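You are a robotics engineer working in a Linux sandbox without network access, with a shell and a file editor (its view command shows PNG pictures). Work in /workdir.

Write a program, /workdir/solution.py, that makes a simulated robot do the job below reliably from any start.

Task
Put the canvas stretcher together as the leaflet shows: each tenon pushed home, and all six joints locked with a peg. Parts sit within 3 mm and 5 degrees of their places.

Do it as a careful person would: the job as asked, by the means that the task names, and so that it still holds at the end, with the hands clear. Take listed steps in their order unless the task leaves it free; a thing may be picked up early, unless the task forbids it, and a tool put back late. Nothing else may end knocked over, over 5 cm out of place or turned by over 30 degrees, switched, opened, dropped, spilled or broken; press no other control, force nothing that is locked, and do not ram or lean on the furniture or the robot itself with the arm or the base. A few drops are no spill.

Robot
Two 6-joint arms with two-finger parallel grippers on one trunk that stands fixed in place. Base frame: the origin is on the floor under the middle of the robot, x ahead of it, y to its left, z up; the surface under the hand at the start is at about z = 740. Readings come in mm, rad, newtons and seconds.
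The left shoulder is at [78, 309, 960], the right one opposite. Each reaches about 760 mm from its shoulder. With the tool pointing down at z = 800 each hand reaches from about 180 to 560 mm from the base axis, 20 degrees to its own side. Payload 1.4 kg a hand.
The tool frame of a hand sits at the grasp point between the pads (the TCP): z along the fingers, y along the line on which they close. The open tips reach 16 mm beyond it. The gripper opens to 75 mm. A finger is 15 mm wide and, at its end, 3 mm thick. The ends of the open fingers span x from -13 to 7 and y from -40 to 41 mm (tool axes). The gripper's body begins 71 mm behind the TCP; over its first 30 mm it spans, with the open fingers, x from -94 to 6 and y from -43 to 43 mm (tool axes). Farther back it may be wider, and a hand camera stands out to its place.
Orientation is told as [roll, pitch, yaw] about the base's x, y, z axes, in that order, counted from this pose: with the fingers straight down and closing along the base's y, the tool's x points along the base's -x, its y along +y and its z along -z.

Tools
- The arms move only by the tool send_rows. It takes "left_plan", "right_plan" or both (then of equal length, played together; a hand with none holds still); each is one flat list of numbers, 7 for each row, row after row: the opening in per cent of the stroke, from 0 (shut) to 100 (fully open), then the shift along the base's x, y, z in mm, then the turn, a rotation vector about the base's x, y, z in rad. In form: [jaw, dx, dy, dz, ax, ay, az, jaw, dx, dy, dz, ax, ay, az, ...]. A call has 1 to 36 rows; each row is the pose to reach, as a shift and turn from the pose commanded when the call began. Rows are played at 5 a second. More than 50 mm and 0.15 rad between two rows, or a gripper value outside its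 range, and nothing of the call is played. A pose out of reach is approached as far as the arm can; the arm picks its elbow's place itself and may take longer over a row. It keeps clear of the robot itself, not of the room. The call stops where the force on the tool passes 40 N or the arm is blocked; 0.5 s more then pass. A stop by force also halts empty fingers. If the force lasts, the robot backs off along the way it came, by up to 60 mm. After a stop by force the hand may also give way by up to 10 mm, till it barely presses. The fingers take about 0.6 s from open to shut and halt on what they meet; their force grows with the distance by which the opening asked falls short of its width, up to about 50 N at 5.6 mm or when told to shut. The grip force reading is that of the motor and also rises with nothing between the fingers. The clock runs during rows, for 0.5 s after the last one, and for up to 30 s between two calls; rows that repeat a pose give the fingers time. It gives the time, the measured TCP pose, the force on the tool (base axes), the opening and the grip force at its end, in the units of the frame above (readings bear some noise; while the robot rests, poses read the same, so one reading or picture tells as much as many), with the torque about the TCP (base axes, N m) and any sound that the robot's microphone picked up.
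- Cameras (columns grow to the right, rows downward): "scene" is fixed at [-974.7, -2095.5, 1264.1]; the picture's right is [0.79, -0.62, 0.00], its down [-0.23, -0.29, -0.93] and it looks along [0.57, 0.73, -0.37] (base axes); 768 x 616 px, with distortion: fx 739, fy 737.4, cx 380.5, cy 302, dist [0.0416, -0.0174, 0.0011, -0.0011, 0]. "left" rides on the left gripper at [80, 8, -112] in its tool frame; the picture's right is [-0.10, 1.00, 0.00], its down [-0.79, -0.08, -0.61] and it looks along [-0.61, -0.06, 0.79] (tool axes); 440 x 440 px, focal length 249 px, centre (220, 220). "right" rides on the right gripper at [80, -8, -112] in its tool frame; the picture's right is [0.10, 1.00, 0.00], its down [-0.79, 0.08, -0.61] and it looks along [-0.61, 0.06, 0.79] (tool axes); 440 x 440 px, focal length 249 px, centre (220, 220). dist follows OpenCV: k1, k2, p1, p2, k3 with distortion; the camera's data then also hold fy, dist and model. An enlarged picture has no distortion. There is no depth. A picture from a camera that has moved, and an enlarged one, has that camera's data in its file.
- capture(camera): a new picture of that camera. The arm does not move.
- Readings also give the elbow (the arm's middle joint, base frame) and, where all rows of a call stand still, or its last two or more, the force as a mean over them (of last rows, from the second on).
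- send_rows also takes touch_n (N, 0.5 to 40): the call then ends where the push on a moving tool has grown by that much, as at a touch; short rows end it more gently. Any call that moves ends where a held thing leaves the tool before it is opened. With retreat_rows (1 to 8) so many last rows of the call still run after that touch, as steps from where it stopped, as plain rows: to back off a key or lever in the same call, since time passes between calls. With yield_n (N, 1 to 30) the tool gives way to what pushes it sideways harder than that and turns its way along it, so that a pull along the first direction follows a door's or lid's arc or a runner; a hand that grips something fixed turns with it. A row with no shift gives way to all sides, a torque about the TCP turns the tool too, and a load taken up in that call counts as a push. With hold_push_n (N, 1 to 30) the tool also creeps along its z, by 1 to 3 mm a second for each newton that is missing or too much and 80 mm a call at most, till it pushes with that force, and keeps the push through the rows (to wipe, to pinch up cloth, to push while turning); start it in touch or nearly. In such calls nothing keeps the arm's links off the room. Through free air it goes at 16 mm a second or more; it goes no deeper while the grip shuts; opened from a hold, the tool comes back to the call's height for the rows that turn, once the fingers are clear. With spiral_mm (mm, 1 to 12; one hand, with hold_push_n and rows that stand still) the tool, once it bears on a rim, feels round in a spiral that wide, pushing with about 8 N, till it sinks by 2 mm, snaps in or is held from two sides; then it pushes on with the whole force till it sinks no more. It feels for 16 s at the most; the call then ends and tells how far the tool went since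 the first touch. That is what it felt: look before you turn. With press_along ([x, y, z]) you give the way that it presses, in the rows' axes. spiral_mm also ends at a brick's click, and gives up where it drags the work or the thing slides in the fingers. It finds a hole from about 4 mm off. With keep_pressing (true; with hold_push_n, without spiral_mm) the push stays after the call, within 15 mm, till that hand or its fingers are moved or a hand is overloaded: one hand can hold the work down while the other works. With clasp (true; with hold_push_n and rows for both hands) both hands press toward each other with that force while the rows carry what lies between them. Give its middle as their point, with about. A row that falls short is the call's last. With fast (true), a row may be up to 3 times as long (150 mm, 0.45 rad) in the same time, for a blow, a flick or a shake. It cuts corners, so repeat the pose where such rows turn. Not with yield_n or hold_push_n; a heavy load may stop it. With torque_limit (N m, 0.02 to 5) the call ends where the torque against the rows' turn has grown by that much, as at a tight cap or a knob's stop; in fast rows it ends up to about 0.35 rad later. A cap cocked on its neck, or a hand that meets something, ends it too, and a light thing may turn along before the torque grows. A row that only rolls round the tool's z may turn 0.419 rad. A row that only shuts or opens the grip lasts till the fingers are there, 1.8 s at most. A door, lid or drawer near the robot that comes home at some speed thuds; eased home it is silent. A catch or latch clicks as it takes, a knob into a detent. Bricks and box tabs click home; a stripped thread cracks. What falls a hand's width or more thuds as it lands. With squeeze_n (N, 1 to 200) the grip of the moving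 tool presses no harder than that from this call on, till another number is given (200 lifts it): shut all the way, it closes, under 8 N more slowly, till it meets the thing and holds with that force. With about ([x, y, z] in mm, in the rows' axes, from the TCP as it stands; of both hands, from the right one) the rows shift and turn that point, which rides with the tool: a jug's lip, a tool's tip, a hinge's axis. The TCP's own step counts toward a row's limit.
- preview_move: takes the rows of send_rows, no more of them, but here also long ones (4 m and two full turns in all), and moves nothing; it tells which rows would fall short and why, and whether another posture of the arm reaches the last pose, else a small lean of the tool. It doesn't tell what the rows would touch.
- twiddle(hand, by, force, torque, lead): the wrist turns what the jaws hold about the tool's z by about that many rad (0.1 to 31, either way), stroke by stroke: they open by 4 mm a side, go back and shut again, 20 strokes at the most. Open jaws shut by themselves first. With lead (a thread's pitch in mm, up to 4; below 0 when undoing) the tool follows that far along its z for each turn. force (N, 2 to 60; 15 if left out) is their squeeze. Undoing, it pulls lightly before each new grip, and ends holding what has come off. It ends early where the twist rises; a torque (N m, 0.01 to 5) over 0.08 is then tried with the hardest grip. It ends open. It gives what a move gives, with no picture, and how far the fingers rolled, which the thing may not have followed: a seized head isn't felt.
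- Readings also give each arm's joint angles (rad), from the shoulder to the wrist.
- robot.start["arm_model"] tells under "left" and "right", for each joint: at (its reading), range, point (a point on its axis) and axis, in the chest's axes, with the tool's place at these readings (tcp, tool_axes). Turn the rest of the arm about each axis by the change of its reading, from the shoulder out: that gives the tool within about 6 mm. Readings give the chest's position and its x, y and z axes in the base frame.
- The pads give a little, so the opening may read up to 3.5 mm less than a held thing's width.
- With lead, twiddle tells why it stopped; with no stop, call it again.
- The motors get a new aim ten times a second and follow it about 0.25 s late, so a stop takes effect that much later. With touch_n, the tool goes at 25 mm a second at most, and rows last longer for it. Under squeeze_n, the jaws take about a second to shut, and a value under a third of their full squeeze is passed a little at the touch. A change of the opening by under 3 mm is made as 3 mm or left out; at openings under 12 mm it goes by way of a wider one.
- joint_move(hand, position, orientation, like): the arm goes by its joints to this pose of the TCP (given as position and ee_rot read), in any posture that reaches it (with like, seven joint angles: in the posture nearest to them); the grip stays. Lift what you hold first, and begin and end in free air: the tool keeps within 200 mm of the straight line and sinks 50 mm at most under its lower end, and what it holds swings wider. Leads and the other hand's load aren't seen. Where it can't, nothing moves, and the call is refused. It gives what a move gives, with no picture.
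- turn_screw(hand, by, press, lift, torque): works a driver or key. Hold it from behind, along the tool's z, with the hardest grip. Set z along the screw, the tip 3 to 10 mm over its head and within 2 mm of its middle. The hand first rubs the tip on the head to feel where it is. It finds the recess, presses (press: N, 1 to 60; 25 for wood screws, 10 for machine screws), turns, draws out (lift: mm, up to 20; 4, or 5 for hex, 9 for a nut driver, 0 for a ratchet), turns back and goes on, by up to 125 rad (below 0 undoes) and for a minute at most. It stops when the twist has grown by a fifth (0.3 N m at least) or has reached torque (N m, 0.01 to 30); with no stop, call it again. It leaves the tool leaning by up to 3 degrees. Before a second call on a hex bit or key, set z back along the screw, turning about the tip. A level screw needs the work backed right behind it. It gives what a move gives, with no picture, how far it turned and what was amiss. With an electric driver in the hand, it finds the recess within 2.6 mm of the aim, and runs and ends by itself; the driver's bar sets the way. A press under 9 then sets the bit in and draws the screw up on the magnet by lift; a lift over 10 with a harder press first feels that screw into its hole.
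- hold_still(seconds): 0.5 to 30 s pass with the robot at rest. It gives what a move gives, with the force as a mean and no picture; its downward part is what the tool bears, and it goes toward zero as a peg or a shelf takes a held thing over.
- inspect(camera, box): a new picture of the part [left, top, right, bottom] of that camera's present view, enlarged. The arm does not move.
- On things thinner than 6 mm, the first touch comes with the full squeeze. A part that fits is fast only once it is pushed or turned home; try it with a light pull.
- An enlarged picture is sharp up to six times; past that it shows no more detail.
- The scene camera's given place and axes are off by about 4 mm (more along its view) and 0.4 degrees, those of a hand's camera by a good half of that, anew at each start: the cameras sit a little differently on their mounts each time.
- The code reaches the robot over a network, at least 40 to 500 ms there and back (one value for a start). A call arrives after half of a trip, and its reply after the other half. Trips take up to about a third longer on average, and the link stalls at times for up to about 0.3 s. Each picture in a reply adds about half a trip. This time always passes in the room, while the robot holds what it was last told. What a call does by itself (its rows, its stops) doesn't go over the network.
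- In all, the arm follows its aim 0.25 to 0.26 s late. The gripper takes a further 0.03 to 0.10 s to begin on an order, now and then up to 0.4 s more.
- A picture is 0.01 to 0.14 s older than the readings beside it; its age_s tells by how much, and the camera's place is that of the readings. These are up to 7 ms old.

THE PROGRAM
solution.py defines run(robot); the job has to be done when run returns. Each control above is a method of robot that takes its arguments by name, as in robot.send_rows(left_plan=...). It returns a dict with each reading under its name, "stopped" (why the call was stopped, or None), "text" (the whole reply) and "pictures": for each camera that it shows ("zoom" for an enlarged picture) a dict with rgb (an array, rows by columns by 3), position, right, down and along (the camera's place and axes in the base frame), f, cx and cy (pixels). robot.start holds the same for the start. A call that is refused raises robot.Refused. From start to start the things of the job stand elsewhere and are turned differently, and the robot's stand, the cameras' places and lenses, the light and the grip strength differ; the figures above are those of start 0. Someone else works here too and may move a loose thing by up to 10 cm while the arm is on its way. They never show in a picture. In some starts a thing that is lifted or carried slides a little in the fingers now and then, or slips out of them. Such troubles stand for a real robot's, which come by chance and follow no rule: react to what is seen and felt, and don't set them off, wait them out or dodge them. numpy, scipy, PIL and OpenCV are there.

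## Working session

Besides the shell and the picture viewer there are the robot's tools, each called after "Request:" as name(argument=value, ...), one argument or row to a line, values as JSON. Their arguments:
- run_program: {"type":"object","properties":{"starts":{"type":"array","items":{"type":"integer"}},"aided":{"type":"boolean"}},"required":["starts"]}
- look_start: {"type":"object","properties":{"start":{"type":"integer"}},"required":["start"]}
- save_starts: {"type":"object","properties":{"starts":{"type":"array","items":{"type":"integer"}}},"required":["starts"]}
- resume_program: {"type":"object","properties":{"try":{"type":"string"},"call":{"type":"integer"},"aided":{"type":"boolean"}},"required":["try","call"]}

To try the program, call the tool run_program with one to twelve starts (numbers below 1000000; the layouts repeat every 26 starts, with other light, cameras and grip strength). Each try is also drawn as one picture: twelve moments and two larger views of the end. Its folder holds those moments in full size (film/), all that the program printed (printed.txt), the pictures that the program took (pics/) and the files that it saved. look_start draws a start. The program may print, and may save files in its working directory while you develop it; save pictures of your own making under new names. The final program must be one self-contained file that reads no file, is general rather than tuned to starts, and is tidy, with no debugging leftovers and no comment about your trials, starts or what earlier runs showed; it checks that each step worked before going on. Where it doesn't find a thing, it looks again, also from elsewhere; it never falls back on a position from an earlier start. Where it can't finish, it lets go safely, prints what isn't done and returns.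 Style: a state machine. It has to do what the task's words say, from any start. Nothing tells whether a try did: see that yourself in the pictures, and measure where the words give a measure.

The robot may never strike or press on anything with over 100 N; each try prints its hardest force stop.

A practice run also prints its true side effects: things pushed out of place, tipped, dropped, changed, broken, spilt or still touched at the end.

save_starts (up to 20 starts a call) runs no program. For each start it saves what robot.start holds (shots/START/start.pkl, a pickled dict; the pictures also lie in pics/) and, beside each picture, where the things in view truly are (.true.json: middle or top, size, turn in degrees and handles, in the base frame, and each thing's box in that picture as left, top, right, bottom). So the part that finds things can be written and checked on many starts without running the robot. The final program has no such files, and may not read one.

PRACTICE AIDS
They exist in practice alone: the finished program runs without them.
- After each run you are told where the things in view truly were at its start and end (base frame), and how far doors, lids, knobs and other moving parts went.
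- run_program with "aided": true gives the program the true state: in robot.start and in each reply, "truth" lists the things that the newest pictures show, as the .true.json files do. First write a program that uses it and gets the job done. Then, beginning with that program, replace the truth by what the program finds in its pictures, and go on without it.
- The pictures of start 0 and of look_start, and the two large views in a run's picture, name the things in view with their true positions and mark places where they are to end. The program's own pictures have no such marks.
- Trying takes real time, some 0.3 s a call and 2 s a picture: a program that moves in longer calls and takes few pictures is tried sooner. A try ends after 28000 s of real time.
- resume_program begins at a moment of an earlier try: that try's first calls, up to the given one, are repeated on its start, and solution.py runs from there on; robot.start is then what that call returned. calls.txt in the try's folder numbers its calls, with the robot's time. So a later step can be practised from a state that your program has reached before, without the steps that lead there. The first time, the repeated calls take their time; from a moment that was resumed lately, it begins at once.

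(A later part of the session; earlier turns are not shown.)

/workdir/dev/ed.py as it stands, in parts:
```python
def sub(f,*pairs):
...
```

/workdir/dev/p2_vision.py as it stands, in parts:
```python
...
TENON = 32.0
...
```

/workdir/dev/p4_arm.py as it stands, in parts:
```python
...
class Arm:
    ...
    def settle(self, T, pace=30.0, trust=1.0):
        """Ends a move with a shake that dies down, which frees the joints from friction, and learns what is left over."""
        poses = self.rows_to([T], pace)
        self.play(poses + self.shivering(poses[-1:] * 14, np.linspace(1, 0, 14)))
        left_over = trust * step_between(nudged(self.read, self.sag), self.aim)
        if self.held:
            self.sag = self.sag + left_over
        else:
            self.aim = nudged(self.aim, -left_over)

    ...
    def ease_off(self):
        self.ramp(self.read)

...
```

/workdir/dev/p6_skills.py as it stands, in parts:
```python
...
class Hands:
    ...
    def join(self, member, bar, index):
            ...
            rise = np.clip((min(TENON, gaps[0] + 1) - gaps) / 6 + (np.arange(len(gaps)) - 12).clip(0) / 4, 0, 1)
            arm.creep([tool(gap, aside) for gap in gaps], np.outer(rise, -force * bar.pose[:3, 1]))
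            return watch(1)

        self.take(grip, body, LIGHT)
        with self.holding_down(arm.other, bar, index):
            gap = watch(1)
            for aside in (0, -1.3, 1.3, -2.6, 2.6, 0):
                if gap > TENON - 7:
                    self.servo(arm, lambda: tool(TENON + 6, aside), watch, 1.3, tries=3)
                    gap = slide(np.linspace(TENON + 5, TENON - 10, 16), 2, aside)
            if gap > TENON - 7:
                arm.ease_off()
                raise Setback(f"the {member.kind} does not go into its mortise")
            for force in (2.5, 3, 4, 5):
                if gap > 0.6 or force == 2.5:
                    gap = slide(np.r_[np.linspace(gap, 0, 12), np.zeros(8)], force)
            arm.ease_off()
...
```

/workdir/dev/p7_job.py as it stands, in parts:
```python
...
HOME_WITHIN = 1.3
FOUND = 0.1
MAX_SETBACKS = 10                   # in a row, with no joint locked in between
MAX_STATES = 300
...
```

```bash
cd /workdir && cat dev/p2_vision.py; cat dev/hooks.py dev/x7.py dev/resume.sh dev/sum.sh
```

```text
# ---------------------------------------------------------------- the kit

BENCH_TOP = 740.0
BOARD_TOP = BENCH_TOP + 12
BOARD_HALF = np.array([160.0, 430.0])
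BAR_Z = BOARD_TOP + 9
BAR_TOP = BOARD_TOP + 18
MORTISES = (-130.0, 0.0, 130.0)     # along a long bar's x; they open toward its y
HOME = 100.0                        # from a long bar's middle line to the middle of a member that is pushed home
TENON = 32.0
SHANK = 17.0
HEAD = 7.9                          # radius
UPRIGHT = pose(turn((0, -np.pi / 2, 0)))        # a peg in a hole

BENCH, GREY, RACK, WOOD, PEG = range(5)         # what a ray can meet
WARM, BRIGHT, PLAIN, RED, HOLE = range(5)       # how an edge shows

Block = namedtuple("Block", "stuff middle half")


def ring(radius, z, n):
    angle = 2 * np.pi * np.arange(n) / n
    return np.c_[radius * np.cos(angle), radius * np.sin(angle), np.full(n, float(z))]


class Shape:
    """The blocks and holes of a thing, with points along their edges. A bar or a peg lies along its x."""

    slack = 18.0                                # the fingers that go to take it are that much wider open

    def __init__(self, height, blocks, holes=(), bore=4.2, spacing=2.0):
        self.height = height                    # of its origin, where it lies on the board
        self.blocks = [Block(stuff, np.array(middle, float), np.array(half, float)) for stuff, middle, half in blocks]
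        self.holes = np.array(holes, float).reshape(-1, 3)
        points, runs, faces = [], [], []        # faces: the outward signs of the faces that meet at a point
        for (_, middle, half), a in product(self.blocks, range(3)):
            n = max(2, round(2 * half[a] / spacing))
            for signs in product((-1.0, 1.0), repeat=2):
                faces.append(np.tile(np.insert(signs, a, 0), (n, 1)))
                points.append(middle + (faces[-1] + np.outer((2 * np.arange(n) + 1) / n - 1, np.eye(3)[a])) * half)
                runs.append(np.tile(np.eye(3)[a] * 2 * half[a] / n, (n, 1)))
        straight = sum(map(len, points))
        for middle in self.holes:
            faces.append(np.tile(UP, (20, 1)))
            points.append(middle + ring(bore, 0, 20))
            runs.append(np.cross(UP * np.pi / 10, ring(bore, 0, 20)))
        self.points, self.runs, self.faces = np.vstack(points), np.vstack(runs), np.vstack(faces)
        self.on_hole = np.arange(len(self.points)) >= straight
        self.size = np.ptp(self.points, axis=0)

    def outline(self, picture, T):
        """Edge points, the stretch of edge that each stands for, and which lie on holes."""
        return self.points, self.runs, self.on_hole

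    def holds(self, points, margin):
        return np.any([(np.abs(points - middle) < half + margin).all(-1) for _, middle, half in self.blocks], axis=0)


class PegShape(Shape):
    """A round head on a round shank; the origin lies under the head."""

    slack = 12.0
    HULLS = [apply(inverse(UPRIGHT), np.vstack(rings)) for rings in (
        (ring(HEAD, 0.5, 32), ring(HEAD, 12.3, 32), ring(6.8, 14.1, 32)),
        (ring(3.8, 0, 24), ring(3.8, 2.2 - SHANK, 24), ring(2.1, -SHANK, 24)))]

    def outline(self, picture, T):
        points, runs = [], []
        for hull in self.HULLS:
            corners = hull[cv2.convexHull(picture.project(apply(T, hull)).astype(np.float32), returnPoints=False).ravel()]
            for a, b in zip(corners, np.roll(corners, -1, 0)):
                n = max(1, int(np.linalg.norm(b - a) / 1.2))
                points += [a + (b - a) * (i + 0.5) / n for i in range(n)]
                runs += [(b - a) / n] * n
        return np.array(points), np.array(runs), np.zeros(len(points), bool)


def member_shape(half_width, half_tenon):
    tenons = [(WOOD, (x, 0, 0), (14.9, half_tenon, 3)) for x in (-94.9, 94.9)]
    tips = [(WOOD, (x, 0, 0), (1, half_tenon - 1, 1.7)) for x in (-110.8, 110.8)]
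    return Shape(BAR_Z, [(WOOD, (0, 0, 0), (80, half_width, 9))] + tenons + tips, [(-97.9, 0, 3), (97.9, 0, 3)], 4.55)


SHAPES = {
    "board": Shape(BOARD_TOP, [(GREY, (0, 0, -6), (*BOARD_HALF, 6)), (RACK, (0, -390, 9), (149, 18, 9))],
                   [(x, -390, 18) for x in range(-125, 126, 50)], spacing=3.5),
    "long bar": Shape(BAR_Z, [(WOOD, (0, 0, 0), (149.9, 20.05, 9))], [(x, 2, 9) for x in MORTISES]),
    "short bar": member_shape(20, 14),
    "brace": member_shape(14.1, 10),
    "peg": PegShape(BOARD_TOP + HEAD, [(PEG, (7, 0, 0), (7, HEAD, HEAD)), (PEG, (-8, 0, 0), (8, 3.8, 3.8))]),
}

# ---------------------------------------------------------------- pictures

MOUNTS = {"left": pose(turn(np.radians([-28.47, -31.33, 91.76])), (79.5, 7.9, -112.0)),
          "right": pose(turn(np.radians([-30.6, -27.7, 81.1])), (79.6, -7.8, -111.7))}
FINGER = np.array([(5.5, 1, 16), (-7, -0.5, 12), (-60, 0, -40), (0, 9, -7), (3, 26, -48), (6, 25, -70),
                   (-60, 20, -70)], float)
HAND_BODY = np.array(list(product((-94, 6), (-50, 50), (-240, -68))), float)
CAMERA_BOX = np.array(list(product((-19, 19), (-19, 19), (-32, 2))), float)


def finger_hulls(gap):
    return [(FINGER + [0, gap / 2, 0]) * [1, sign, 1] for sign in (-1, 1)]


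class Picture:
    def __init__(self, data, plain_f, hidden):
        """The hand's own body and the convex pieces in hidden (camera frame) are masked."""
        self.rgb, self.f = data["rgb"], data["f"]
        self.centre = np.array([data["cx"], data["cy"]]) - 0.5
        self.zoom = self.f / plain_f
        self.size = np.array(self.rgb.shape[1::-1])
        soft = cv2.GaussianBlur(self.rgb.astype(np.float32), (0, 0), 0.7)
        logs = np.log(soft + 14)
        # warmth, redness, brightness, and warmth as a plain difference
        self.channels = np.dstack([logs[..., 0] - logs[..., 2], logs[..., 0] - logs[..., 1],
                                   np.log(soft @ np.float32([0.3, 0.5, 0.2]) + 30), (soft[..., 0] - soft[..., 2]) / 255])
        mask = np.ones(self.rgb.shape[:2], np.uint8)
        mask[max(0, int(self.centre[1] + 0.31 * self.f)):] = 0
        for hull in hidden:
            front, behind = hull[hull[:, 2] > 10], hull[hull[:, 2] <= 10]
            cuts = [a + (b - a) * (a[2] - 10) / (a[2] - b[2]) for a, b in product(front, behind)]
            if len(front):
                pixels = self.project(np.vstack([front, *cuts])).clip(-2e4, 2e4)
                cv2.fillConvexPoly(mask, cv2.convexHull(pixels.astype(np.int32)), 0)
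        self.free = cv2.distanceTransform(mask, cv2.DIST_L2, 3) > 2 + 2.5 * self.zoom

    def project(self, points):
        return points[..., :2] / np.maximum(points[..., 2:], 1e-3) * self.f + self.centre

    def rays(self, pixels):
        return np.c_[(pixels - self.centre) / self.f, np.ones(len(pixels))]

    def shows(self, pixels, margin=3):
        inside = ((pixels > margin) & (pixels < self.size - 1 - margin)).all(-1)
        index = np.where(inside[..., None], pixels, 0).round().astype(int)
        return inside & self.free[index[..., 1], index[..., 0]]

    def sample(self, pixels):
        return cv2.remap(self.channels, pixels.clip(-10, 1e4).astype(np.float32), None, cv2.INTER_LINEAR,
                         borderMode=cv2.BORDER_REPLICATE)

    def red_spots(self):
        """The pixels at which something has the colour of a peg, the clearest first."""
        red = self.channels[..., 1] - 0.4 * self.channels[..., 0]
        red = (cv2.GaussianBlur(red, (0, 0), 2.5) - cv2.GaussianBlur(red, (0, 0), 20)) * self.free
        rows, columns = np.nonzero((red > 0.035) & (red == cv2.dilate(red, np.ones((15, 15)))))
        return np.c_[columns, rows][np.argsort(-red[rows, columns])]


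def cast(items, rays):
    """For each ray: depth, index and stuff of the first item (shape, pose) it meets, and whether on a top face."""
    depth, who = np.full(len(rays), 1e5), np.full(len(rays), -1)
    stuff, top = np.full(len(rays), BENCH), np.zeros(len(rays), bool)
    for index, (shape, T) in enumerate(items):
        d, o = rays @ T[:3, :3], inverse(T)[:3, 3]
        d = np.where(np.abs(d) < 1e-9, 1e-9, d).T
        for block in shape.blocks:
            t1, t2 = (block.middle - block.half - o)[:, None] / d, (block.middle + block.half - o)[:, None] / d
            near, far = np.minimum(t1, t2), np.maximum(t1, t2)
            if block.stuff == PEG:
                a = d[1] ** 2 + d[2] ** 2
                b = o[1:] @ d[1:] / a
                root = np.sqrt(np.maximum(b * b - (o[1:] @ o[1:] - block.half[1] ** 2) / a, 0))
                near[1:], far[1:] = -b - root, -b + root
            enter = near.max(0)
            hit = (enter < far.min(0)) & (enter > 0) & (enter < depth)
            depth[hit], who[hit], top[hit], stuff[hit] = enter[hit], index, (near[2] == enter)[hit], block.stuff
    return depth, who, np.where((stuff == GREY) & ~top, BENCH, stuff), top     # the board's sides are wooden


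class Edges:
    """The edge points of the used items (shape, pose in the camera) that a picture should show, and where it does."""

    def __init__(self, picture, items, reach, used):
        columns = []
        for index, (shape, T) in enumerate(items):
            points, runs, on_hole = shape.outline(picture, T)
            seen = apply(T, points)
            keep = (seen[:, 2] > 20) & picture.shows(picture.project(seen)) & used[index]
            columns.append([a[keep] for a in (np.full(len(seen), index), points, seen, runs @ T[:3, :3].T, on_hole,
                                              on_hole | (runs[:, 0] == 0))])
        owner, points, seen, runs, on_hole, across = (np.concatenate(column) for column in zip(*columns))
        pixels = picture.project(seen)
        along = picture.project(seen + runs / 2) - picture.project(seen - runs / 2)
        length = np.linalg.norm(along, axis=1) + 1e-9
        normal = along[:, ::-1] * [-1, 1] / length[:, None]
        aside = normal * np.maximum(1.2, 0.7 * picture.f / seen[:, 2:])
        depth = cast(items, picture.rays(pixels))[0]
        _, who1, stuff1, top1 = cast(items, picture.rays(pixels + aside))
        _, who2, stuff2, top2 = cast(items, picture.rays(pixels - aside))
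        on_peg = np.array([isinstance(shape, PegShape) for shape, _ in items])[owner]
        grey1, grey2 = np.isin(stuff1, (GREY, RACK)), np.isin(stuff2, (GREY, RACK))
        peg1, peg2, wood1, wood2 = stuff1 == PEG, stuff2 == PEG, stuff1 == WOOD, stuff2 == WOOD
        grazing = -seen @ items[0][1][:3, 2] < 0.35 * np.linalg.norm(seen, axis=1)
        before_leaflet = grazing & (points[:, 0] > BOARD_HALF[0] - 1) & (grey1 != grey2)
        sort, flip, weight = np.full(len(owner), -1), np.zeros(len(owner), bool), np.minimum(1, length / 5)
        for case, name, flipped, share in (
                (grey1 != grey2, WARM, grey1, np.where((wood1 & ~top1) | (wood2 & ~top2), 0.15, 1)),
                (wood1 & wood2 & (top1 != top2) & (np.where(top1, who1, who2) == owner) & (points[:, 2] > 8),
                 BRIGHT, top2, 1),
                (grey1 & grey2 & ((stuff1 != stuff2) | (top1 != top2)) & (points[:, 2] > 1), PLAIN, False, 0.3),
                (before_leaflet, PLAIN, False, 0.3),
                ((peg1 != peg2) & ~grey1 & ~grey2, RED, peg2, 1),
                (on_hole & (who1 == who2) & top1 & top2, HOLE, False, 1.5)):
            sort, flip = np.where(case, name, sort), np.where(case, flipped, flip)
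            weight = np.where(case, weight * share, weight)
        keep = ((sort >= 0) & (depth > seen[:, 2] - np.where(on_peg, 3, 0.5)) & ((who1 == owner) | (who2 == owner))
                & (on_peg | ~(peg1 | peg2)) & (on_hole == (sort == HOLE)))
        across &= sort != BRIGHT
        self.owner, self.points, self.sort, self.weight, self.across, self.pixels, self.normal = (
            a[keep] for a in (owner, points, sort, weight, across, pixels, np.where(flip[:, None], -normal, normal)))
        self.found, self.miss = np.zeros(keep.sum(), bool), np.zeros(keep.sum())
        if keep.any():
            self.match(picture, reach)

    def match(self, picture, reach):
        """Moves each point along its normal onto the nearest strong edge of its sort."""
        step = max(0.5, reach / 24)
        span = max(1 if step > 0.9 else 2, round(picture.zoom ** 0.5 / step))
        count = int(np.ceil(reach / step)) + 2 * span
        offsets = np.arange(-count, count + 1) * step
        trace = self.pixels[:, None] + offsets[:, None] * self.normal[:, None]
        side = self.normal[:, None, ::-1] * [1, -1]
        values = (picture.sample(trace) + picture.sample(trace + side) + picture.sample(trace - side)) / 3
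        near, far = values[:, 3 * span:-span] - values[:, span:-3 * span], values[:, 4 * span:] - values[:, :-4 * span]
        sort = self.sort[:, None]
        score = np.select(
            [sort == WARM, sort == PLAIN, sort == RED],
            [(far[..., 0] / 0.25).clip(0, 1) * (near[..., 0] + 3 * near[..., 3]) / 2, 1.5 * np.abs(near[..., 2]),
             (far[..., 1] / 0.1).clip(0, 1) * (2 * near[..., 1] - near[..., 2])], near[..., 2])
        score = score.clip(0) * picture.shows(trace[:, 2 * span:-2 * span], 1)
        offsets, before, here, after = offsets[2 * span + 1:-2 * span - 1], score[:, :-2], score[:, 1:-1], score[:, 2:]
        peak = (here >= before) & (here > after) & (here > 0.06)
        best = np.arange(len(here)), (np.sqrt(here) * peak * np.exp(-0.5 * (offsets / reach) ** 2)).argmax(1)
        bend = np.minimum(before[best] - 2 * here[best] + after[best], -1e-9)
        self.found = peak[best]
        self.miss = (offsets[best[1]] + step * 0.5 * (before[best] - after[best]) / bend) * self.found
        self.pixels = self.pixels + self.miss[:, None] * self.normal


class TopView:
    """A picture laid onto a level plane over the bench, to search it for footprints."""

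    CELL = 3.0
    XS, YS = np.arange(180, 860, CELL), np.arange(-640, 700, CELL)

    def __init__(self, picture, camera, height, items):
        pixels = picture.project(apply(inverse(camera), self.grid(height)))
        self.shown, self.warmth = picture.shows(pixels), picture.sample(pixels)[..., 0]
        self.on_board = np.zeros_like(self.shown)
        self.on_board[self.shown] = cast(items, picture.rays(pixels[self.shown]))[2] == GREY

    @classmethod
    def grid(cls, height):
        return np.stack(np.broadcast_arrays(cls.XS[:, None], cls.YS[None], height), -1)

    def grey(self):
        """1 where the grey of the board shows, -1 where wood does, else 0."""
        low, high = np.percentile(self.warmth[self.shown], (8, 85))
        return np.where(self.warmth < (low + high) / 2, 1.0, -1.0) * self.shown

    def wood(self):
        """1 where wood shows on the board that no known part accounts for, -1 where the board is bare, else 0."""
        if not self.on_board.any():
            return np.zeros(self.shown.shape)
        return np.where(self.warmth > np.percentile(self.warmth[self.on_board], 30) + 0.25, 1.0, -1.0) * self.on_board

    def best_places(self, evidence, footprint, yaws):
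        """Where a footprint (rectangles given by their corners) covers most evidence and has least round it."""
        half = int(np.linalg.norm(footprint[..., :2], axis=-1).max() / self.CELL) + 9
        found = []
        for yaw in yaws:
            inside = np.zeros((2 * half + 1, 2 * half + 1), np.uint8)
            for corners in apply(flat(yaw=yaw), footprint):
                cv2.fillConvexPoly(inside, (corners[:, 1::-1] / self.CELL + half).round().astype(np.int32), 1)
            gap = cv2.distanceTransform(1 - inside, cv2.DIST_L2, 3) * self.CELL
            score = cv2.filter2D(evidence.astype(np.float32), -1, np.float32(inside - 1.0 * ((gap > 6) & (gap < 22))),
                                 borderType=cv2.BORDER_CONSTANT) / inside.sum()
            for _ in range(2):
                i, j = np.unravel_index(score.argmax(), score.shape)
                found.append((score[i, j], flat(self.XS[i], self.YS[j], 0, yaw)))
                cv2.circle(score, (int(j), int(i)), 15, -1, -1)
        places = []
        for score, T in sorted(found, key=lambda item: -item[0]):
            if score > 0.15 and all(distance(T, other) > 40 for other in places):
                places.append(T)
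        return places[:3]


class Relief:
    """How high the bench and the parts on it are, place by place."""

    def __init__(self, parts):
        into_eye = inverse(pose(TOOL_DOWN, (550, 0, 2e4)))
        grid = apply(into_eye, TopView.grid(BAR_Z))
        depth = cast([(part.shape, into_eye @ part.pose) for part in parts], (grid / grid[..., 2:]).reshape(-1, 3))[0]
        self.heights = cv2.erode(np.maximum(2e4 - depth, BENCH_TOP).reshape(grid.shape[:2]), np.ones((3, 3)))

    def under(self, points):
        cells = ((points[..., :2] - (TopView.XS[0], TopView.YS[0])) / TopView.CELL).round().astype(int)
        return self.heights[cells[..., 0].clip(0, len(TopView.XS) - 1), cells[..., 1].clip(0, len(TopView.YS) - 1)]


class StrayEdges:
    """The edges in a picture that no known part accounts for, each as a complex number of twice its direction."""

    def __init__(self, picture, camera, explained):
        self.picture, self.camera = picture, camera
        down, right = np.gradient(picture.channels[..., [0, 2]], axis=(0, 1))
        square, free = ((down - 1j * right) ** 2).sum(-1), picture.free.astype(np.uint8)
        for pixel in explained.round().astype(int):
            cv2.circle(free, tuple(pixel), 2, 0, -1)
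        self.field = square / (np.abs(square) + 0.04 ** 2) * free

    def support(self, points, runs, blur):
        """How well the picture shows edges that run so at these points, from -1 to 1."""
        start, end = (self.picture.project(apply(inverse(self.camera), p)) for p in (points, points + runs))
        field = np.pad(gaussian_filter(self.field, blur), 1)
        u, v = np.moveaxis((start + 1).round().clip(0, len(field) - 1).astype(int), -1, 0)
        square = ((end - start) @ (1, 1j)) ** 2
        return (field[v, u] * square.conj()).real / (np.abs(square) + 1e-9)



import pickle as _pk, traceback as _tb, inspect as _ins
_C=[0]; _T=[0.0]; _PICS=True; _TRUTH={}
import builtins as _bi
def print(*a):
    with open('log.txt','a') as f: _bi.print(*a,file=f)
    if str(a[0]).startswith(('Setback','Trace','Not done','Done','locked','X')): _bi.print(_C[0],*[str(x)[:70] if not str(x).startswith(('Trace','X')) else x for x in a])
class _Rob:
    def __init__(s,r): s._r=r; s.start=r.start; s.Refused=r.Refused
    def __getattr__(s,n):
        if n.startswith('_'): raise AttributeError(n)
        f=getattr(s._r,n)
        def g(**k):
            _C[0]+=1; r=f(**k); _T[0]=r.get('time',_T[0])
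            if r.get('truth'): _TRUTH['last']=r['truth']
            if r.get('stopped'): print('   STOP',r['stopped'])
            elif 'short' in r['text']: print('   TEXT',[l for l in r['text'].splitlines() if 'short' in l])
            return r
        return g
class _P(_pk.Pickler):
    def persistent_id(s,o):
        if isinstance(o,_Rob): return 'robot'
        if isinstance(o,Shape): return 'shape:'+[k for k in SHAPES if SHAPES[k] is o][0]
        if isinstance(o,type) and globals().get(o.__name__) is o and o.__module__==Part.__module__: return 'class:'+o.__name__
def _load(data,robot):
    import io
    class U(_pk.Unpickler):
        def persistent_load(s,i): return robot if i=='robot' else SHAPES[i[6:]] if i.startswith('shape:') else globals()[i[6:]]
    return U(io.BytesIO(data)).load()
_STATE=None; _LN=[]
import warnings; warnings.filterwarnings('ignore',message='Gimbal')
def _caller():
    return '<'.join(f.function for f in _ins.stack(0)[2:6] if f.function not in ('w','<lambda>','run','_sv','_tk','servo','_l'))
_look=Hands.look
def _l(s,arm,needed=(),centre=None,zoom=1.0):
    pics=[]; op=arm.picture
    arm.picture=lambda *a: pics.append(op(*a)) or pics[-1]
    try: return _look(s,arm,needed,centre,zoom)
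    finally:
        del arm.picture
        if pics:
            tag=arm.side[0].upper()+' '+_caller()
            n=list(needed); ALWAYS[:]=n; _N[0]+=1
            if _PICS: cv2.imwrite('o%03d.jpg'%_N[0],cv2.putText(draw(pics[0],s.world),tag,(5,40),0,0.8,(0,255,0),2)[...,::-1],[1,85])
            print(' ',_N[0],tag,sights(s.world),*(['rel',show(inverse(n[0].pose)@n[1].pose),'F',arm.force] if len(n)==2 else ['EYE',show(inverse(_LN[0].pose)@_LN[1].pose),'%d/%.2f'%s.world.sight([_LN[1]])] if zoom==6 and _LN else []))
            if len(n)==2: _LN[:]=n
Hands.look=_l
_sort=Hands.sort_out
def _so(s,arm,pic,needed):
    _sort(s,arm,pic,needed); print('   SORTED OUT, lost:',[pname(s.world,p) for p in s.world.parts if p.lost])
Hands.sort_out=_so
_servo=Hands.servo
def _sv(s,arm,goal,*a,**k):
    r=_servo(s,arm,goal,*a,**k); m=step_between(arm.pose,goal()); (r<(a[1] if len(a)>1 else 1e9) or print('        servo failed',m[:3],np.degrees(m[3:]),'sag',arm.sag[:3])); return r
Hands.servo=_sv
def _wrap(name):
    f=getattr(Job,name)
    def w(s,*a):
        d=[]
        for x in a:
            if isinstance(x,Part): d.append(pname(s.world,x)+show(x.pose))
            elif isinstance(x,Leg): d.append('%s hold %s -> %s'%(x.grip.arm.side,show(x.grip.hold),show(x.goal)))
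            elif isinstance(x,list) and isinstance(x[0],np.ndarray): d.append(show(x[0]))
            elif isinstance(x,list): d.append(pname(s.world,x[0])+'+%d'%(len(x)-1)+show(x[0].pose))
            elif isinstance(x,np.ndarray) and x.ndim==2: d.append(show(x))
            else: d.append(str(x))
        if name=='choose':
            with open('state%04d.pkl'%_C[0],'wb') as _f: _P(_f).dump((s,_N[0],_C[0],s.world.arms[0].robot.start['pictures']['left']['f'],s.world.arms[0].robot.start['pictures']['right']['f']))
            for b in s.kit.longs:
                g=[s.kit.member_in(b,i) for i in range(3)]
                if any(g): d.append(pname(s.world,b)+show(b.pose)+' gaps '+' '.join('%.1f'%s.kit.gap(m,b,i) if m else '-' for i,m in enumerate(g))+' pegs '+' '.join('%.1f'%(s.kit.peg_in(b,i).place[2]-b.hole(i)[2]) if s.kit.peg_in(b,i) else '-' for i in range(3)))
        print('== call %d t %.0f %s'%(_C[0],_T[0],name),*d)
        return f(s,*((a) if name!='choose' else ()))
    setattr(Job,name,w)
for _n in ('survey','choose','move','lay','fit','lock','finish','recover','check_seam','check_peg','press_peg','inspect','seek','topple','drag','rescue'):
    if hasattr(Job,_n): _wrap(_n)
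_ms=Hands.measure_seam
def _m(s,arm,bar,i):
    g=_ms(s,arm,bar,i); print('     seam %.1f believed %.1f'%(g,s.kit.gap(s.kit.member_in(bar,i),bar,i))); return g
Hands.measure_seam=_m
_mp=Hands.measure_peg
def _m2(s,*a):
    g=_mp(s,*a); print('     peg height %.1f'%g); return g
Hands.measure_peg=_m2
_ff=World.find_fallen
def _f2(s,parts,views,doubt):
    T,sc=_ff(s,parts,views,doubt); print('     fallen',pname(s,parts[0]),doubt,show(T),'%.3f'%sc); return T,sc
World.find_fallen=_f2
_fi=World.find
def _f3(s,arm,pic,parts,*a):
    r=_fi(s,arm,pic,parts,*a)
    if r: print('     found',pname(s,parts[0]),show(parts[0].pose),'%d %.2f'%s.sight(parts))
    return r
World.find=_f3
_ch=Hands.check_hold
def _c(s,arm,part):
    T=part.T; _ch(s,arm,part); m=step_between(T,part.T)
    if np.linalg.norm(m[:3])>1.5 or np.linalg.norm(m[3:5])>0.03: print('     SLID',pname(s.world,part),m[:3],np.degrees(m[3:]),arm.gap)
Hands.check_hold=_c
_take=Hands.take
def _tk(s,grip,body,*a):
    print('     take',pname(s.world,body[0]),grip.arm.side,show(grip.hold)); _take(s,grip,body,*a); print('     gap',grip.arm.gap,'in hand',show(inverse(body[0].T)))
Hands.take=_tk
def run(robot):
    try:
        rb=_Rob(robot)
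        if _STATE is None: return Job(rb).run()
        import base64,zlib
        job,_N[0],_C[0],fl,fr=_load(zlib.decompress(base64.b64decode(_STATE)),rb)
        rb.start=dict(pictures={'left':dict(f=fl,rgb=np.zeros((440,440,3))),'right':dict(f=fr,rgb=np.zeros((440,440,3)))})
        fresh=Job.survey; first=[1]
        def sv(s): return s.choose if first and first.pop() else fresh(s)
        Job.survey=sv
        if '_tweak' in globals(): _tweak(job)
        job.run()
    except Exception: print(_tb.format_exc())

# stress: forced drops in the whole job
P_PEG, P_BAR, MOST = 0.75, 0.0, 6
_rng=None; _fuse=[None]; _drops=[0]; _k=[0]; _JOB=[None]
NAMES={'long bar':'long stretcher bar','short bar':'short stretcher bar','brace':'narrow cross brace','peg':'locking peg'}
def _truth(job,part):
    th=_TRUTH.get('last') or []
    th=th['things'] if isinstance(th,dict) else th
    bd=[t for t in th if 'board' in t['name']]
    off=np.r_[job.kit.board.place[:2]-np.array(bd[0]['centre'][:2]),0] if bd else np.zeros(3)
    c=[t for t in th if t['name']==NAMES[part.kind]]
    if not c: return None
    t=min(c,key=lambda t:np.linalg.norm(np.array(t['centre'])+off-part.place))
    return (np.array(t['centre'])+off).round(1).tolist(),t['yaw'],t['tilt']
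_take2=Hands.take
def _tk2(s,grip,body,*a):
    global _rng
    if _rng is None: _rng=np.random.default_rng(int(abs(grip.arm.place[0]*1e6)))
    _fuse[0]=None
    _take2(s,grip,body,*a)
    peg=body[0].kind=='peg'
    if not a and _drops[0]<MOST and _rng.random()<(P_PEG if peg else P_BAR)*(0.25 if peg and not body[0].standing else 1):
        _fuse[0]=int(_rng.choice([1,2,2,2,3,4] if peg else [0,1,1,1,1,2]))
Hands.take=_tk2
_play=Arm.play
def _pl(s,aims,**k):
    if s.held and _fuse[0] is not None:
        _fuse[0]-=1
        if _fuse[0]<0:
            _fuse[0]=None; _drops[0]+=1; part=s.held[0]
            n=int(_rng.integers(1,max(2,min(len(aims),34)-1)))
            s.jaw=0
            rows=[(0,T) for T in aims[:n]]+[(min(75,s.gap+14),T) for T in aims[n:n+2]]
            s.robot.send_rows(**{s.side+'_plan':[float(v) for j,T in rows for v in (100*j/75,*step_between(s.aim,T))]})
            s.aim=rows[-1][1]; _play(s,[s.aim]*5)
            print('X drop',pname(s.world,part),show(part.pose),'gap',s.gap)
            raise Setback('forced drop')
    return _play(s,aims,**k)
Arm.play=_pl
_ff2=World.find_fallen
def _f4(s,parts,views,doubt):
    if doubt==25:
        _k[0]+=1
        with open('fallen%d.pkl'%_k[0],'wb') as f: _P(f).dump((s,parts,views,_TRUTH.get('last')))
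        print('  fallen%d'%_k[0],'truth',_truth(_JOB[0],parts[0]))
    return _ff2(s,parts,views,doubt)
World.find_fallen=_f4
_seek=Job.seek
def _sk(s,unit):
    _JOB[0]=s; n=_seek(s,unit)
    print('X  seek',pname(s.world,unit[0]),'LOST' if unit[0].lost else show(unit[0].pose),_truth(s,unit[0]) or '')
    return n
Job.seek=_sk
#!/bin/bash
# usage: resume.sh RUN CALL [extra files]
cd /workdir; r=$1; c=$2; shift 2
python3 -c "
import base64,zlib
print('_STATE=%r'%base64.b64encode(zlib.compress(open('runs/$r/state%04d.pkl'%$c,'rb').read())))" > /tmp/state.py
dev/build.sh dev/dbg.py dev/hooks.py /tmp/state.py "$@"
#!/bin/bash
# short summary of a run
grep "==\|  peg h\|  fallen\|  found\|  seam\|Setb\|STOP\|servo f\|SLID\|lost: \['\|Traceback\|Error" $(ls runs/$1/log.txt runs/$1/printed.txt 2>/dev/null | head -1) | grep -v "choose" | sed -E 's/ \| -?0\.0 -?0\.0//g; s/ 761\.0//g; s/\.[0-9]//g; s/== call //; s/ hold \[([-0-9]+) 0 10 \| 180 ([0-9]+) ([-0-9]+)\]/ o\1 t\2 f\3/' | cut -c1-${2:-130}
```

```bash
cd /workdir && ls runs | tail -8; grep -n "== call" runs/034_start3/log.txt | grep -v choose | tail -30 | cut -c1-170
```

```text
off17
off19
off2
off21
off4
off5
off7
off9
233:== call 553 t 1077 lay br5[520.4 27.8 761.0 | 0.0 0.0 90.3] [574.3 0.4 761.0 | 0.0 0.0 -179.9]
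234:== call 553 t 1077 move br5+6[520.4 27.8 761.0 | 0.0 0.0 90.3] left hold [-27.1 0.0 10.5 | 180.0 40.0 -0.0] -> [574.3 0.4 761.0 | 0.0 0.0 -179.9]
247:== call 575 t 1123 lay L2[555.6 324.4 761.0 | -0.0 0.0 -179.8] [431.4 0.5 761.0 | 0.0 0.0 -90.5]
248:== call 575 t 1123 move L2+0[555.6 324.4 761.0 | -0.0 0.0 -179.8] left hold [0.0 0.0 10.5 | 180.0 22.0 -0.0] -> [435.2 308.5 761.0 | 0.0 -0.0 -89.7]
260:== call 594 t 1164 lay L2[436.3 308.1 761.0 | 0.0 0.0 -90.2] [431.5 0.1 761.0 | 0.0 0.0 -90.7]
261:== call 594 t 1164 move L2+0[436.3 308.1 761.0 | 0.0 0.0 -90.2] left hold [-15.0 0.0 10.5 | 180.0 22.0 180.0] -> [431.5 0.1 761.0 | 0.0 0.0 -90.7]
273:== call 614 t 1205 fit br5[574.5 -2.5 761.0 | 0.0 0.0 179.4] L2[432.4 -1.8 761.0 | 0.0 -0.0 -91.0] 1
333:== call 703 t 1359 recover
335:== call 706 t 1363 fit br5[560.2 -8.3 761.0 | 0.0 0.0 177.1] L2[428.2 -0.9 761.0 | -0.0 0.0 -92.6] 1
356:== call 747 t 1438 check_seam L2[428.1 -0.9 761.0 | -0.0 0.0 -92.7] 1
361:== call 751 t 1444 check_seam L2[428.2 -1.1 761.0 | 0.0 0.0 -92.8] 2
366:== call 754 t 1448 check_seam L2[428.2 -2.1 761.0 | 0.0 0.0 -92.8] 0
371:== call 758 t 1456 lock L2[428.0 -2.4 761.0 | 0.0 0.0 -92.7] 2
381:== call 772 t 1485 recover
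383:== call 772 t 1485 seek p10+0[542.6 -193.6 759.9 | 0.0 0.0 15.1]
388:== call 775 t 1487 lock L2[428.5 -2.5 761.0 | 0.0 0.0 -92.6] 2
397:== call 786 t 1510 recover
399:== call 787 t 1511 seek p10+0[569.7 -223.6 759.9 | 0.0 0.0 160.1]
404:== call 790 t 1512 lock L2[428.4 -2.3 761.0 | 0.0 0.0 -92.6] 2
425:== call 825 t 1571 check_peg L2[428.9 -2.3 761.0 | -0.0 -0.0 -92.8] 2
430:== call 829 t 1579 lock L2[429.3 -3.0 761.0 | 0.0 0.0 -92.5] 1
455:== call 872 t 1650 check_peg L2[429.6 -3.3 761.0 | 0.0 0.0 -92.3] 1
460:== call 876 t 1658 lock L2[429.2 -2.7 761.0 | 0.0 0.0 -92.4] 0
483:== call 914 t 1726 check_peg L2[429.7 -2.2 761.0 | 0.0 0.0 -92.5] 0
488:== call 918 t 1738 inspect
490:== call 918 t 1738 check_peg L1[629.1 -10.2 761.0 | -0.0 -0.0 87.7] 2
495:== call 921 t 1742 check_peg L1[629.9 -9.6 761.0 | -0.0 -0.0 87.6] 1
500:== call 924 t 1744 check_peg L1[629.9 -9.3 761.0 | -0.0 -0.0 87.7] 0
505:== call 928 t 1755 finish
506:== call 928 t 1755 recover
```

```bash
cd /workdir && sed -n 273,356p runs/034_start3/log.txt | cut -c1-230 | sed -E 's/watch<join<fit//; s/ +/ /g'
```

```text
== call 614 t 1205 fit br5[574.5 -2.5 761.0 | 0.0 0.0 179.4] L2[432.4 -1.8 761.0 | 0.0 -0.0 -91.0] 1
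 take br5 right [55.0 -0.0 10.5 | 180.0 28.0 -0.0]
 259 R take<_tk2<join br5:93/0.95(19/0.8)
 260 R take bd0:9/0.68(9/0.7) br5:88/0.93(21/0.7)
 261 R take bd0:8/0.36(8/0.4) br5:82/0.95(23/0.8)
 262 R take<_tk2<join br5:54/0.95(22/0.9)
 gap 27.7 in hand [54.8 -1.0 11.3 | -180.0 28.1 0.2]
 263 L holding_down<__enter__<join<fit L2:74/0.96(14/1.0)
 264 L holding_down<__enter__ L2:79/0.97(18/1.0)
 265 L L2:69/1.00(17/1.0) br5:60/0.97(8/1.0) rel [0.2 143.1 -0.4 | 0.1 -0.1 -89.0] F [ 0.3 -0.5 16.5]
 266 R L2:97/1.00(30/1.0) br5:55/0.95(23/0.9) rel [0.5 142.9 -0.3 | 0.1 -0.0 -89.1] F [-0.4 -1. 0.3]
 267 L watch<join L2:69/0.97(17/1.0) br5:61/0.98(7/1.0) rel [-1.4 138.3 -0.2 | -0.1 -0.1 -89.8] F [-0.4 -0.1 15.3]
 268 R watch<join bd0:8/0.63(8/0.6) L2:91/0.99(29/1.0) br5:49/0.99(20/1.0) rel [-1.4 138.0 -0.3 | -0.1 -0.1 -89.8] F [-0.5 -1.1 0.2]
 269 L watch<join L2:69/0.97(17/1.0) br5:59/0.98(7/1.0) rel [-0.7 137.4 -0.1 | -0.1 -0.2 -90.1] F [ 0.6 0.1 14. ]
 270 R watch<join bd0:8/0.53(8/0.5) L2:99/1.00(29/1.0) br5:50/0.99(20/1.0) rel [-0.7 137.2 -0.2 | -0.0 -0.1 -89.9] F [1.4 0.4 0.5]
 271 L watch<slide<join<fit L2:63/0.99(17/1.0) br5:62/0.96(5/1.0) rel [-1.7 130.1 0.3 | -0.6 -0.1 -89.6] F [ 0.9 0.5 14.8]
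 272 R watch<slide<join<fit bd0:8/0.52(8/0.5) L2:114/1.00(25/1.0) br5:40/0.99(18/1.0) rel [-0.3 130.5 -0.3 | -0.6 -0.1 -89.5] F [ 5.6 1.7 -0.4]
 273 L watch<join L2:69/0.98(17/0.9) s3:90/0.82(25/0.4) br5:58/0.97(6/0.9) rel [1.4 137.0 -1.1 | 0.0 -0.2 -89.6] F [ 1.1 0. 14.6]
 274 R watch<join bd0:8/0.52(8/0.5) L2:90/1.00(28/1.0) br5:46/1.00(19/1.0) rel [-0.2 136.1 -0.7 | 0.1 -0.1 -89.7] F [-0.2 0.4 0.1]
 275 L watch<join L2:69/0.98(17/1.0) s3:91/0.82(26/0.5) br5:58/0.98(6/1.0) rel [-0.5 136.6 -0.8 | 0.0 -0.1 -90.0] F [ 0.6 -0.3 15.3]
 276 R watch<join bd0:8/0.57(8/0.6) L2:91/1.00(29/1.0) br5:46/0.99(19/1.0) rel [-1.1 136.3 -0.7 | 0.0 -0.1 -90.1] F [-2.8 -0.8 1. ]
 277 L watch<join L2:69/0.99(17/1.0) br5:57/0.98(6/1.0) rel [-0.3 137.7 -0.4 | -0.1 -0.1 -89.6] F [ 1.1 -0.1 14.9]
 278 R watch<join bd0:8/0.67(8/0.7) L2:98/1.00(29/1.0) br5:46/0.94(20/0.9) rel [0.2 138.0 -0.5 | -0.1 -0.2 -89.6] F [-4.4 -2.6 1.3]
 279 L watch<slide<join<fit L2:63/0.99(17/1.0) br5:59/0.93(2/0.9) rel [-0.1 126.4 0.3 | -0.5 0.0 -90.3] F [ 0.9 -0.7 15.5]
 280 R watch<slide<join<fit bd0:8/0.52(8/0.5) L2:139/0.96(24/1.0) br5:28/0.97(11/1.0) rel [1.2 126.9 -0.3 | -0.6 -0.0 -90.5] F [2.8 2.1 0.1]
 281 L watch<join L2:68/0.98(17/1.0) s3:88/0.86(24/0.5) br5:58/0.98(6/0.9) rel [1.4 136.2 -1.0 | 0.3 -0.1 -90.1] F [ 0.4 0.7 14.8]
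 SORTED OUT, lost: []
 282 R watch<join bd0:8/0.50(8/0.5) L2:90/1.00(28/1.0) br5:43/1.00(19/1.0) rel [-0.8 135.5 -0.9 | 0.3 -0.1 -90.1] F [-4. -2.5 1.1]
 283 L watch<join L2:68/1.00(17/1.0) br5:58/0.98(6/1.0) rel [0.0 137.1 -0.6 | 0.0 -0.2 -89.9] F [-0.7 0. 15.4]
 284 R watch<join bd0:8/0.50(8/0.5) L2:90/1.00(29/1.0) br5:45/0.99(19/1.0) rel [-0.7 136.9 -0.5 | 0.0 -0.2 -89.9] F [1.1 1.5 1.9]
 285 L watch<join L2:68/0.98(17/1.0) br5:60/0.98(7/1.0) rel [-1.0 138.7 -0.0 | 0.1 -0.3 -90.0] F [ 0.3 -0.2 15.9]
 286 R watch<join bd0:8/0.55(8/0.5) L2:89/1.00(29/1.0) br5:45/0.99(20/1.0) rel [-0.6 139.0 -0.1 | 0.1 -0.3 -89.9] F [-1.2 -1.9 0.3]
 servo failed [-1.03 0.78 -0.86] [ 0.11 -0.26 -0.07] sag [ 1.09 0.33 -1.12]
 287 L watch<slide<join<fit L2:62/0.99(17/1.0) br5:61/0.94(5/1.0) rel [-3.8 130.8 0.6 | -0.8 -0.0 -90.1] F [ 0.1 -0.4 15.5]
 288 R watch<slide<join<fit bd0:8/0.49(8/0.5) L2:120/0.98(25/1.0) br5:39/0.99(19/1.0) rel [-2.4 131.7 0.1 | -0.8 -0.1 -90.1] F [ 3.8 1.2 -0.1]
 289 L watch<join L2:69/0.93(17/1.0) br5:57/0.98(6/0.9) rel [1.2 137.8 -0.9 | -0.2 -0.2 -89.9] F [ 0.5 -0.1 15.2]
 290 R watch<join L2:89/1.00(28/1.0) br5:43/0.98(19/1.0) rel [-0.3 136.9 -0.5 | -0.2 -0.1 -89.9] F [1.1 0.8 0.9]
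 291 L watch<join L2:69/0.97(17/1.0) br5:57/0.97(6/1.0) rel [1.9 137.7 -0.6 | -0.0 -0.2 -89.8] F [ 0.4 0.4 16.1]
 292 R watch<join L2:87/1.00(28/1.0) br5:42/0.99(19/1.0) rel [1.4 137.5 -0.5 | 0.0 -0.2 -89.7] F [-1.2 -0.3 1. ]
 293 L watch<join L2:69/0.95(17/1.0) br5:57/0.98(6/0.9) rel [1.2 137.4 -0.5 | -0.1 -0.1 -90.0] F [-0.4 -0.3 14.8]
 294 R watch<join L2:88/1.00(28/1.0) br5:42/0.98(19/1.0) rel [0.7 137.3 -0.4 | -0.1 -0.2 -90.0] F [-0.9 -0.7 0.1]
 servo failed [ 0.6 -1.9 -0.43] [-0.1 -0.15 0.01] sag [-0.16 -1.55 -1.99]
 295 L watch<slide<join<fit L2:62/1.00(17/1.0) br5:59/0.90(3/0.9) rel [0.2 130.4 0.6 | -0.6 -0.1 -89.6] F [ 1.4 -0.5 14. ]
 296 R watch<slide<join<fit L2:127/0.97(25/1.0) br5:33/0.98(16/1.0) rel [1.5 131.7 -0.1 | -0.7 -0.1 -89.4] F [ 2.5 -1. -0.9]
 297 L watch<join L2:69/0.97(17/1.0) br5:57/0.99(6/1.0) rel [-1.9 137.0 -0.7 | 0.3 -0.0 -90.1] F [ 0.4 0.1 15.5]
 298 R watch<join L2:103/1.00(27/1.0) br5:40/0.97(19/1.0) rel [-3.2 136.2 -0.4 | 0.3 -0.0 -90.3] F [-1.8 -0.6 0.1]
 299 L watch<join L2:69/1.00(17/1.0) br5:61/0.96(7/1.0) rel [-2.7 137.5 -0.0 | -0.0 -0.2 -90.0] F [ 0.6 0.1 14.6]
 300 R watch<join L2:95/1.00(28/1.0) br5:40/0.99(19/1.0) rel [-3.3 137.4 -0.0 | -0.0 -0.2 -90.1] F [-1.8 -1.8 0.4]
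 301 L watch<slide<join<fit L2:62/0.99(17/1.0) br5:61/0.92(4/0.9) rel [-3.9 130.7 0.5 | -0.8 -0.1 -90.1] F [-0.9 0.2 15.4]
 302 R watch<slide<join<fit L2:128/0.90(24/1.0) br5:26/0.94(12/1.0) rel [-2.8 131.4 -0.1 | -0.8 -0.1 -90.0] F [ 1.3 -0.9 -0.4]
 303 L watch<join L2:63/0.99(17/1.0) br5:57/0.97(6/0.9) rel [-0.6 136.0 -0.7 | 0.1 -0.3 -89.8] F [-0.2 -1.3 14.7]
 304 R watch<join L2:117/0.97(26/1.0) br5:35/0.98(19/1.0) rel [-1.9 135.2 -0.4 | 0.1 -0.3 -89.9] F [-0.5 -0.6 1. ]
 305 L watch<join L2:69/0.92(17/1.0) br5:56/0.97(6/1.0) rel [-0.1 137.2 -0.6 | 0.0 -0.2 -89.9] F [-0.5 -0.3 15.7]
 306 R watch<join L2:108/1.00(27/1.0) br5:36/0.98(19/1.0) rel [-0.7 137.1 -0.5 | 0.0 -0.2 -89.9] F [-0.6 0.8 2.5]
 307 L watch<join L2:69/0.97(17/1.0) br5:59/0.96(7/0.9) rel [-0.4 139.2 -0.2 | -0.0 -0.3 -89.8] F [-0.3 0.2 15.8]
 308 R watch<join L2:95/1.00(28/1.0) br5:37/1.00(19/1.0) rel [-0.2 139.3 -0.2 | -0.1 -0.3 -89.9] F [-1.8 -0.9 -0.1]
 servo failed [-1.31 -0.05 -0.77] [-0.09 -0.33 -0.12] sag [-0.44 -2.11 -3.51]
 309 L watch<slide<join<fit L2:62/0.99(17/1.0) br5:58/0.90(2/0.8) rel [-0.8 128.1 0.4 | -0.4 -0.0 -90.1] F [-0.2 -0.8 14.9]
 310 R watch<slide<join<fit L2:131/0.98(23/1.0) br5:18/1.00(7/1.0) rel [0.3 129.3 -0.2 | -0.4 -0.1 -90.0] F [4.3 0.9 1. ]
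Setback: the brace does not go into its mortise
== call 703 t 1359 recover
== call 706 t 1363 choose L1[660.1 -13.4 761.0 | -0.0 -0.0 87.1] gaps -0.0 -0.0 -0.0 pegs 0.0 0.0 0.0
== call 706 t 1363 fit br5[560.2 -8.3 761.0 | 0.0 0.0 177.1] L2[428.2 -0.9 761.0 | -0.0 0.0 -92.6] 1
 take br5 right [55.0 -0.0 10.5 | 180.0 22.0 -0.0]
 311 R take<_tk2<join br5:95/1.00(17/1.0)
 312 R take br5:90/0.99(19/1.0)
 313 R take br5:82/0.98(20/0.9)
 314 R take<_tk2<join br5:50/0.91(20/0.8)
 gap 27.7 in hand [55.9 -0.9 10.9 | 179.9 21.7 0.4]
 315 L holding_down<__enter__<join<fit L2:64/0.97(14/1.0)
 316 L holding_down<__enter__ L2:71/0.99(17/1.0)
 317 L L2:63/0.98(17/1.0) br5:61/0.96(4/1.0) rel [1.8 129.9 -0.1 | 0.1 0.0 -90.4] F [ 0.5 -0.7 15.5]
 318 R L2:103/1.00(25/1.0) br5:50/0.95(20/0.9) rel [0.9 129.6 -0.1 | 0.1 0.0 -90.4] F [-0.5 -0.6 0. ]
 319 L watch<join L2:63/0.98(17/1.0) br5:58/0.98(7/0.9) rel [0.2 135.0 -0.3 | 0.1 -0.1 -89.9] F [ 1.3 -0.5 16. ]
 320 R watch<join L2:95/1.00(28/1.0) br5:56/0.90(20/0.7) rel [-0.4 134.6 -0.2 | 0.1 0.0 -89.8] F [6.2 3.7 0.9]
 321 L watch<join L2:69/0.93(17/1.0) s3:93/0.83(29/0.5) br5:58/0.98(7/1.0) rel [-0.8 137.1 -0.2 | -0.1 -0.1 -89.9] F [ 0.7 -0.5 16.3]
 322 R watch<join L2:95/1.00(29/1.0) br5:57/0.88(21/0.7) rel [-0.9 137.0 -0.2 | -0.1 0.0 -89.8] F [-0.3 0.1 0.7]
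 323 L watch<join L2:69/0.97(17/1.0) br5:57/0.98(7/1.0) rel [-0.5 137.7 -0.3 | -0.3 -0.1 -89.7] F [ 0. -0.5 16. ]
 324 R watch<join L2:95/1.00(29/1.0) br5:57/0.88(21/0.7) rel [-0.7 137.6 -0.3 | -0.2 -0.1 -89.7] F [-1.4 0.3 2.1]
 325 L watch<slide<join<fit L2:63/0.99(17/1.0) br5:58/0.93(1/0.9) rel [-1.6 122.9 0.4 | -0.2 -0.0 -89.9] F [ 0.6 0.2 16. ]
 326 R watch<slide<join<fit L2:139/1.00(23/1.0) br5:36/0.98(10/0.9) rel [0.1 123.4 -0.2 | -0.2 0.0 -90.0] F [-1.8 -1.6 -0.1]
 327 L watch<slide<join<fit bd0:54/0.73(42/0.9) L2:59/1.00(16/1.0) br5:50/0.95(0/0.0) rel [-0.4 99.2 -0.3 | 0.2 0.2 -89.9] F [-0.1 -0.5 14.4]
 328 R watch<slide<join<fit L2:177/0.95(17/1.0) br5:9/0.89(0/0.0) rel [-0.0 100.0 -0.4 | 0.2 0.0 -89.9] F [-2.5 -4.4 1.1]
== call 747 t 1438 check_seam L2[428.1 -0.9 761.0 | -0.0 0.0 -92.7] 1
```

```bash
cd /workdir && for r in runs/0[23][0-9]_start*; do [ -f $r/log.txt ] && awk -v r=$r '/== call .* fit /{if(s)print r,s; s=substr($7,1,3)"@"$3":"} /R watch<slide|L watch<slide/{ if(match($0,/rel \[[^|]*\|[^]]*\]/)){n++; if(n%2==0){split(substr($0,RSTART+5,RLENGTH-6),a," "); s=s" "a[2]-100"("a[1]","a[5]")"}}} END{if(s)print r,s}' $r/log.txt; done | sed 's/runs\///' | cut -c1-170 | tail -70
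```

```text
030_start0 s4[@82: 17.5(-129.2,0.3) -1.2(-129.7,0.5)
030_start0 s3[@146: 16.4(130.0,0.1) -0.5(130.3,-0.1)
030_start0 br5@207: 16.7(-0.9,0.1) -1.2(-0.0,0.4)
030_start0 br5@568: 31.1(-0.7,0.6) 23.8(0.8,0.3) 0.1(0.6,-0.1)
030_start3 s4[@85: 16.1(-130.2,-0.3) -1.3(-129.9,-0.5)
030_start3 s3[@143: 16.6(130.3,0.1) -0.6(130.4,-0.1)
030_start3 br5@211: 16.6(-1.0,-0.2) -0.5(0.4,0.0)
030_start3 s3[@333: 0.1(129.9,-0.3)
030_start3 s3[@461: 0(130.0,-0.0)
030_start3 br5@722: 21.2(-0.0,0.0) 0.5(-0.1,-0.0)
030_start6 s4[@78: 15.1(-128.8,0.6) -1.2(-129.3,0.2)
030_start6 s3[@139: 16(129.9,0.1) -0.2(130.1,0.2)
030_start6 br5@199: 24.5(-0.5,-0.3) -0.7(0.4,-0.6)
030_start6 s3[@243: -0.2(130.0,-0.2)
030_start6 br5@475: 21.5(-0.2,0.0) 0.2(0.1,0.1)
030_start8 s3[@73: 16(-128.7,-0.4) -1.3(-129.9,-0.4)
030_start8 s4[@135: 18.5(130.3,0.1) -0.6(130.5,-0.2)
030_start8 br5@199: 15.1(-1.2,-0.0) -0.5(0.4,0.0)
030_start8 br5@456: 21.7(-0.4,0.0) -0.1(0.2,0.2)
034_start3 br5@614: 30.5(-0.3,-0.6) 26.9(1.2,-0.6) 31.7(-2.4,-0.8) 31.7(1.5,-0.7) 31.4(-2.8,-0.8) 29.3(0.3,-0.4)
034_start3 br5@706: 23.4(0.1,-0.2) 0(-0.0,0.2)
```

```bash
cd /workdir && python3 - <<'E'
import sys; sys.path.insert(0,'dev')
from ed import sub
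sub('p6_skills.py',("""                if gap > TENON - 7:
                    self.servo""","""                if gap > TENON - 4:
                    self.servo"""),("""            if gap > TENON - 7:
                arm.ease_off()""","""            if gap > TENON - 4:
                arm.ease_off()"""))
sub('p4_arm.py',("""            self.sag = self.sag + left_over
""","""            self.sag = self.sag + left_over
            self.sag[2] = max(self.sag[2], -1.5)            # more than that is the board bearing the load
"""))
sub('p7_job.py',("FOUND = 0.1\n","FOUND = 0.18                        # the share of its edges by which a fallen part is recognised\n"))
E
sed -i 's/^P_PEG, P_BAR, MOST = .*/P_PEG, P_BAR, MOST = 0.0, 0.55, 4/' dev/x7.py
dev/build.sh dev/dbg.py dev/hooks.py dev/x7.py; nproc
```

```text
2
```

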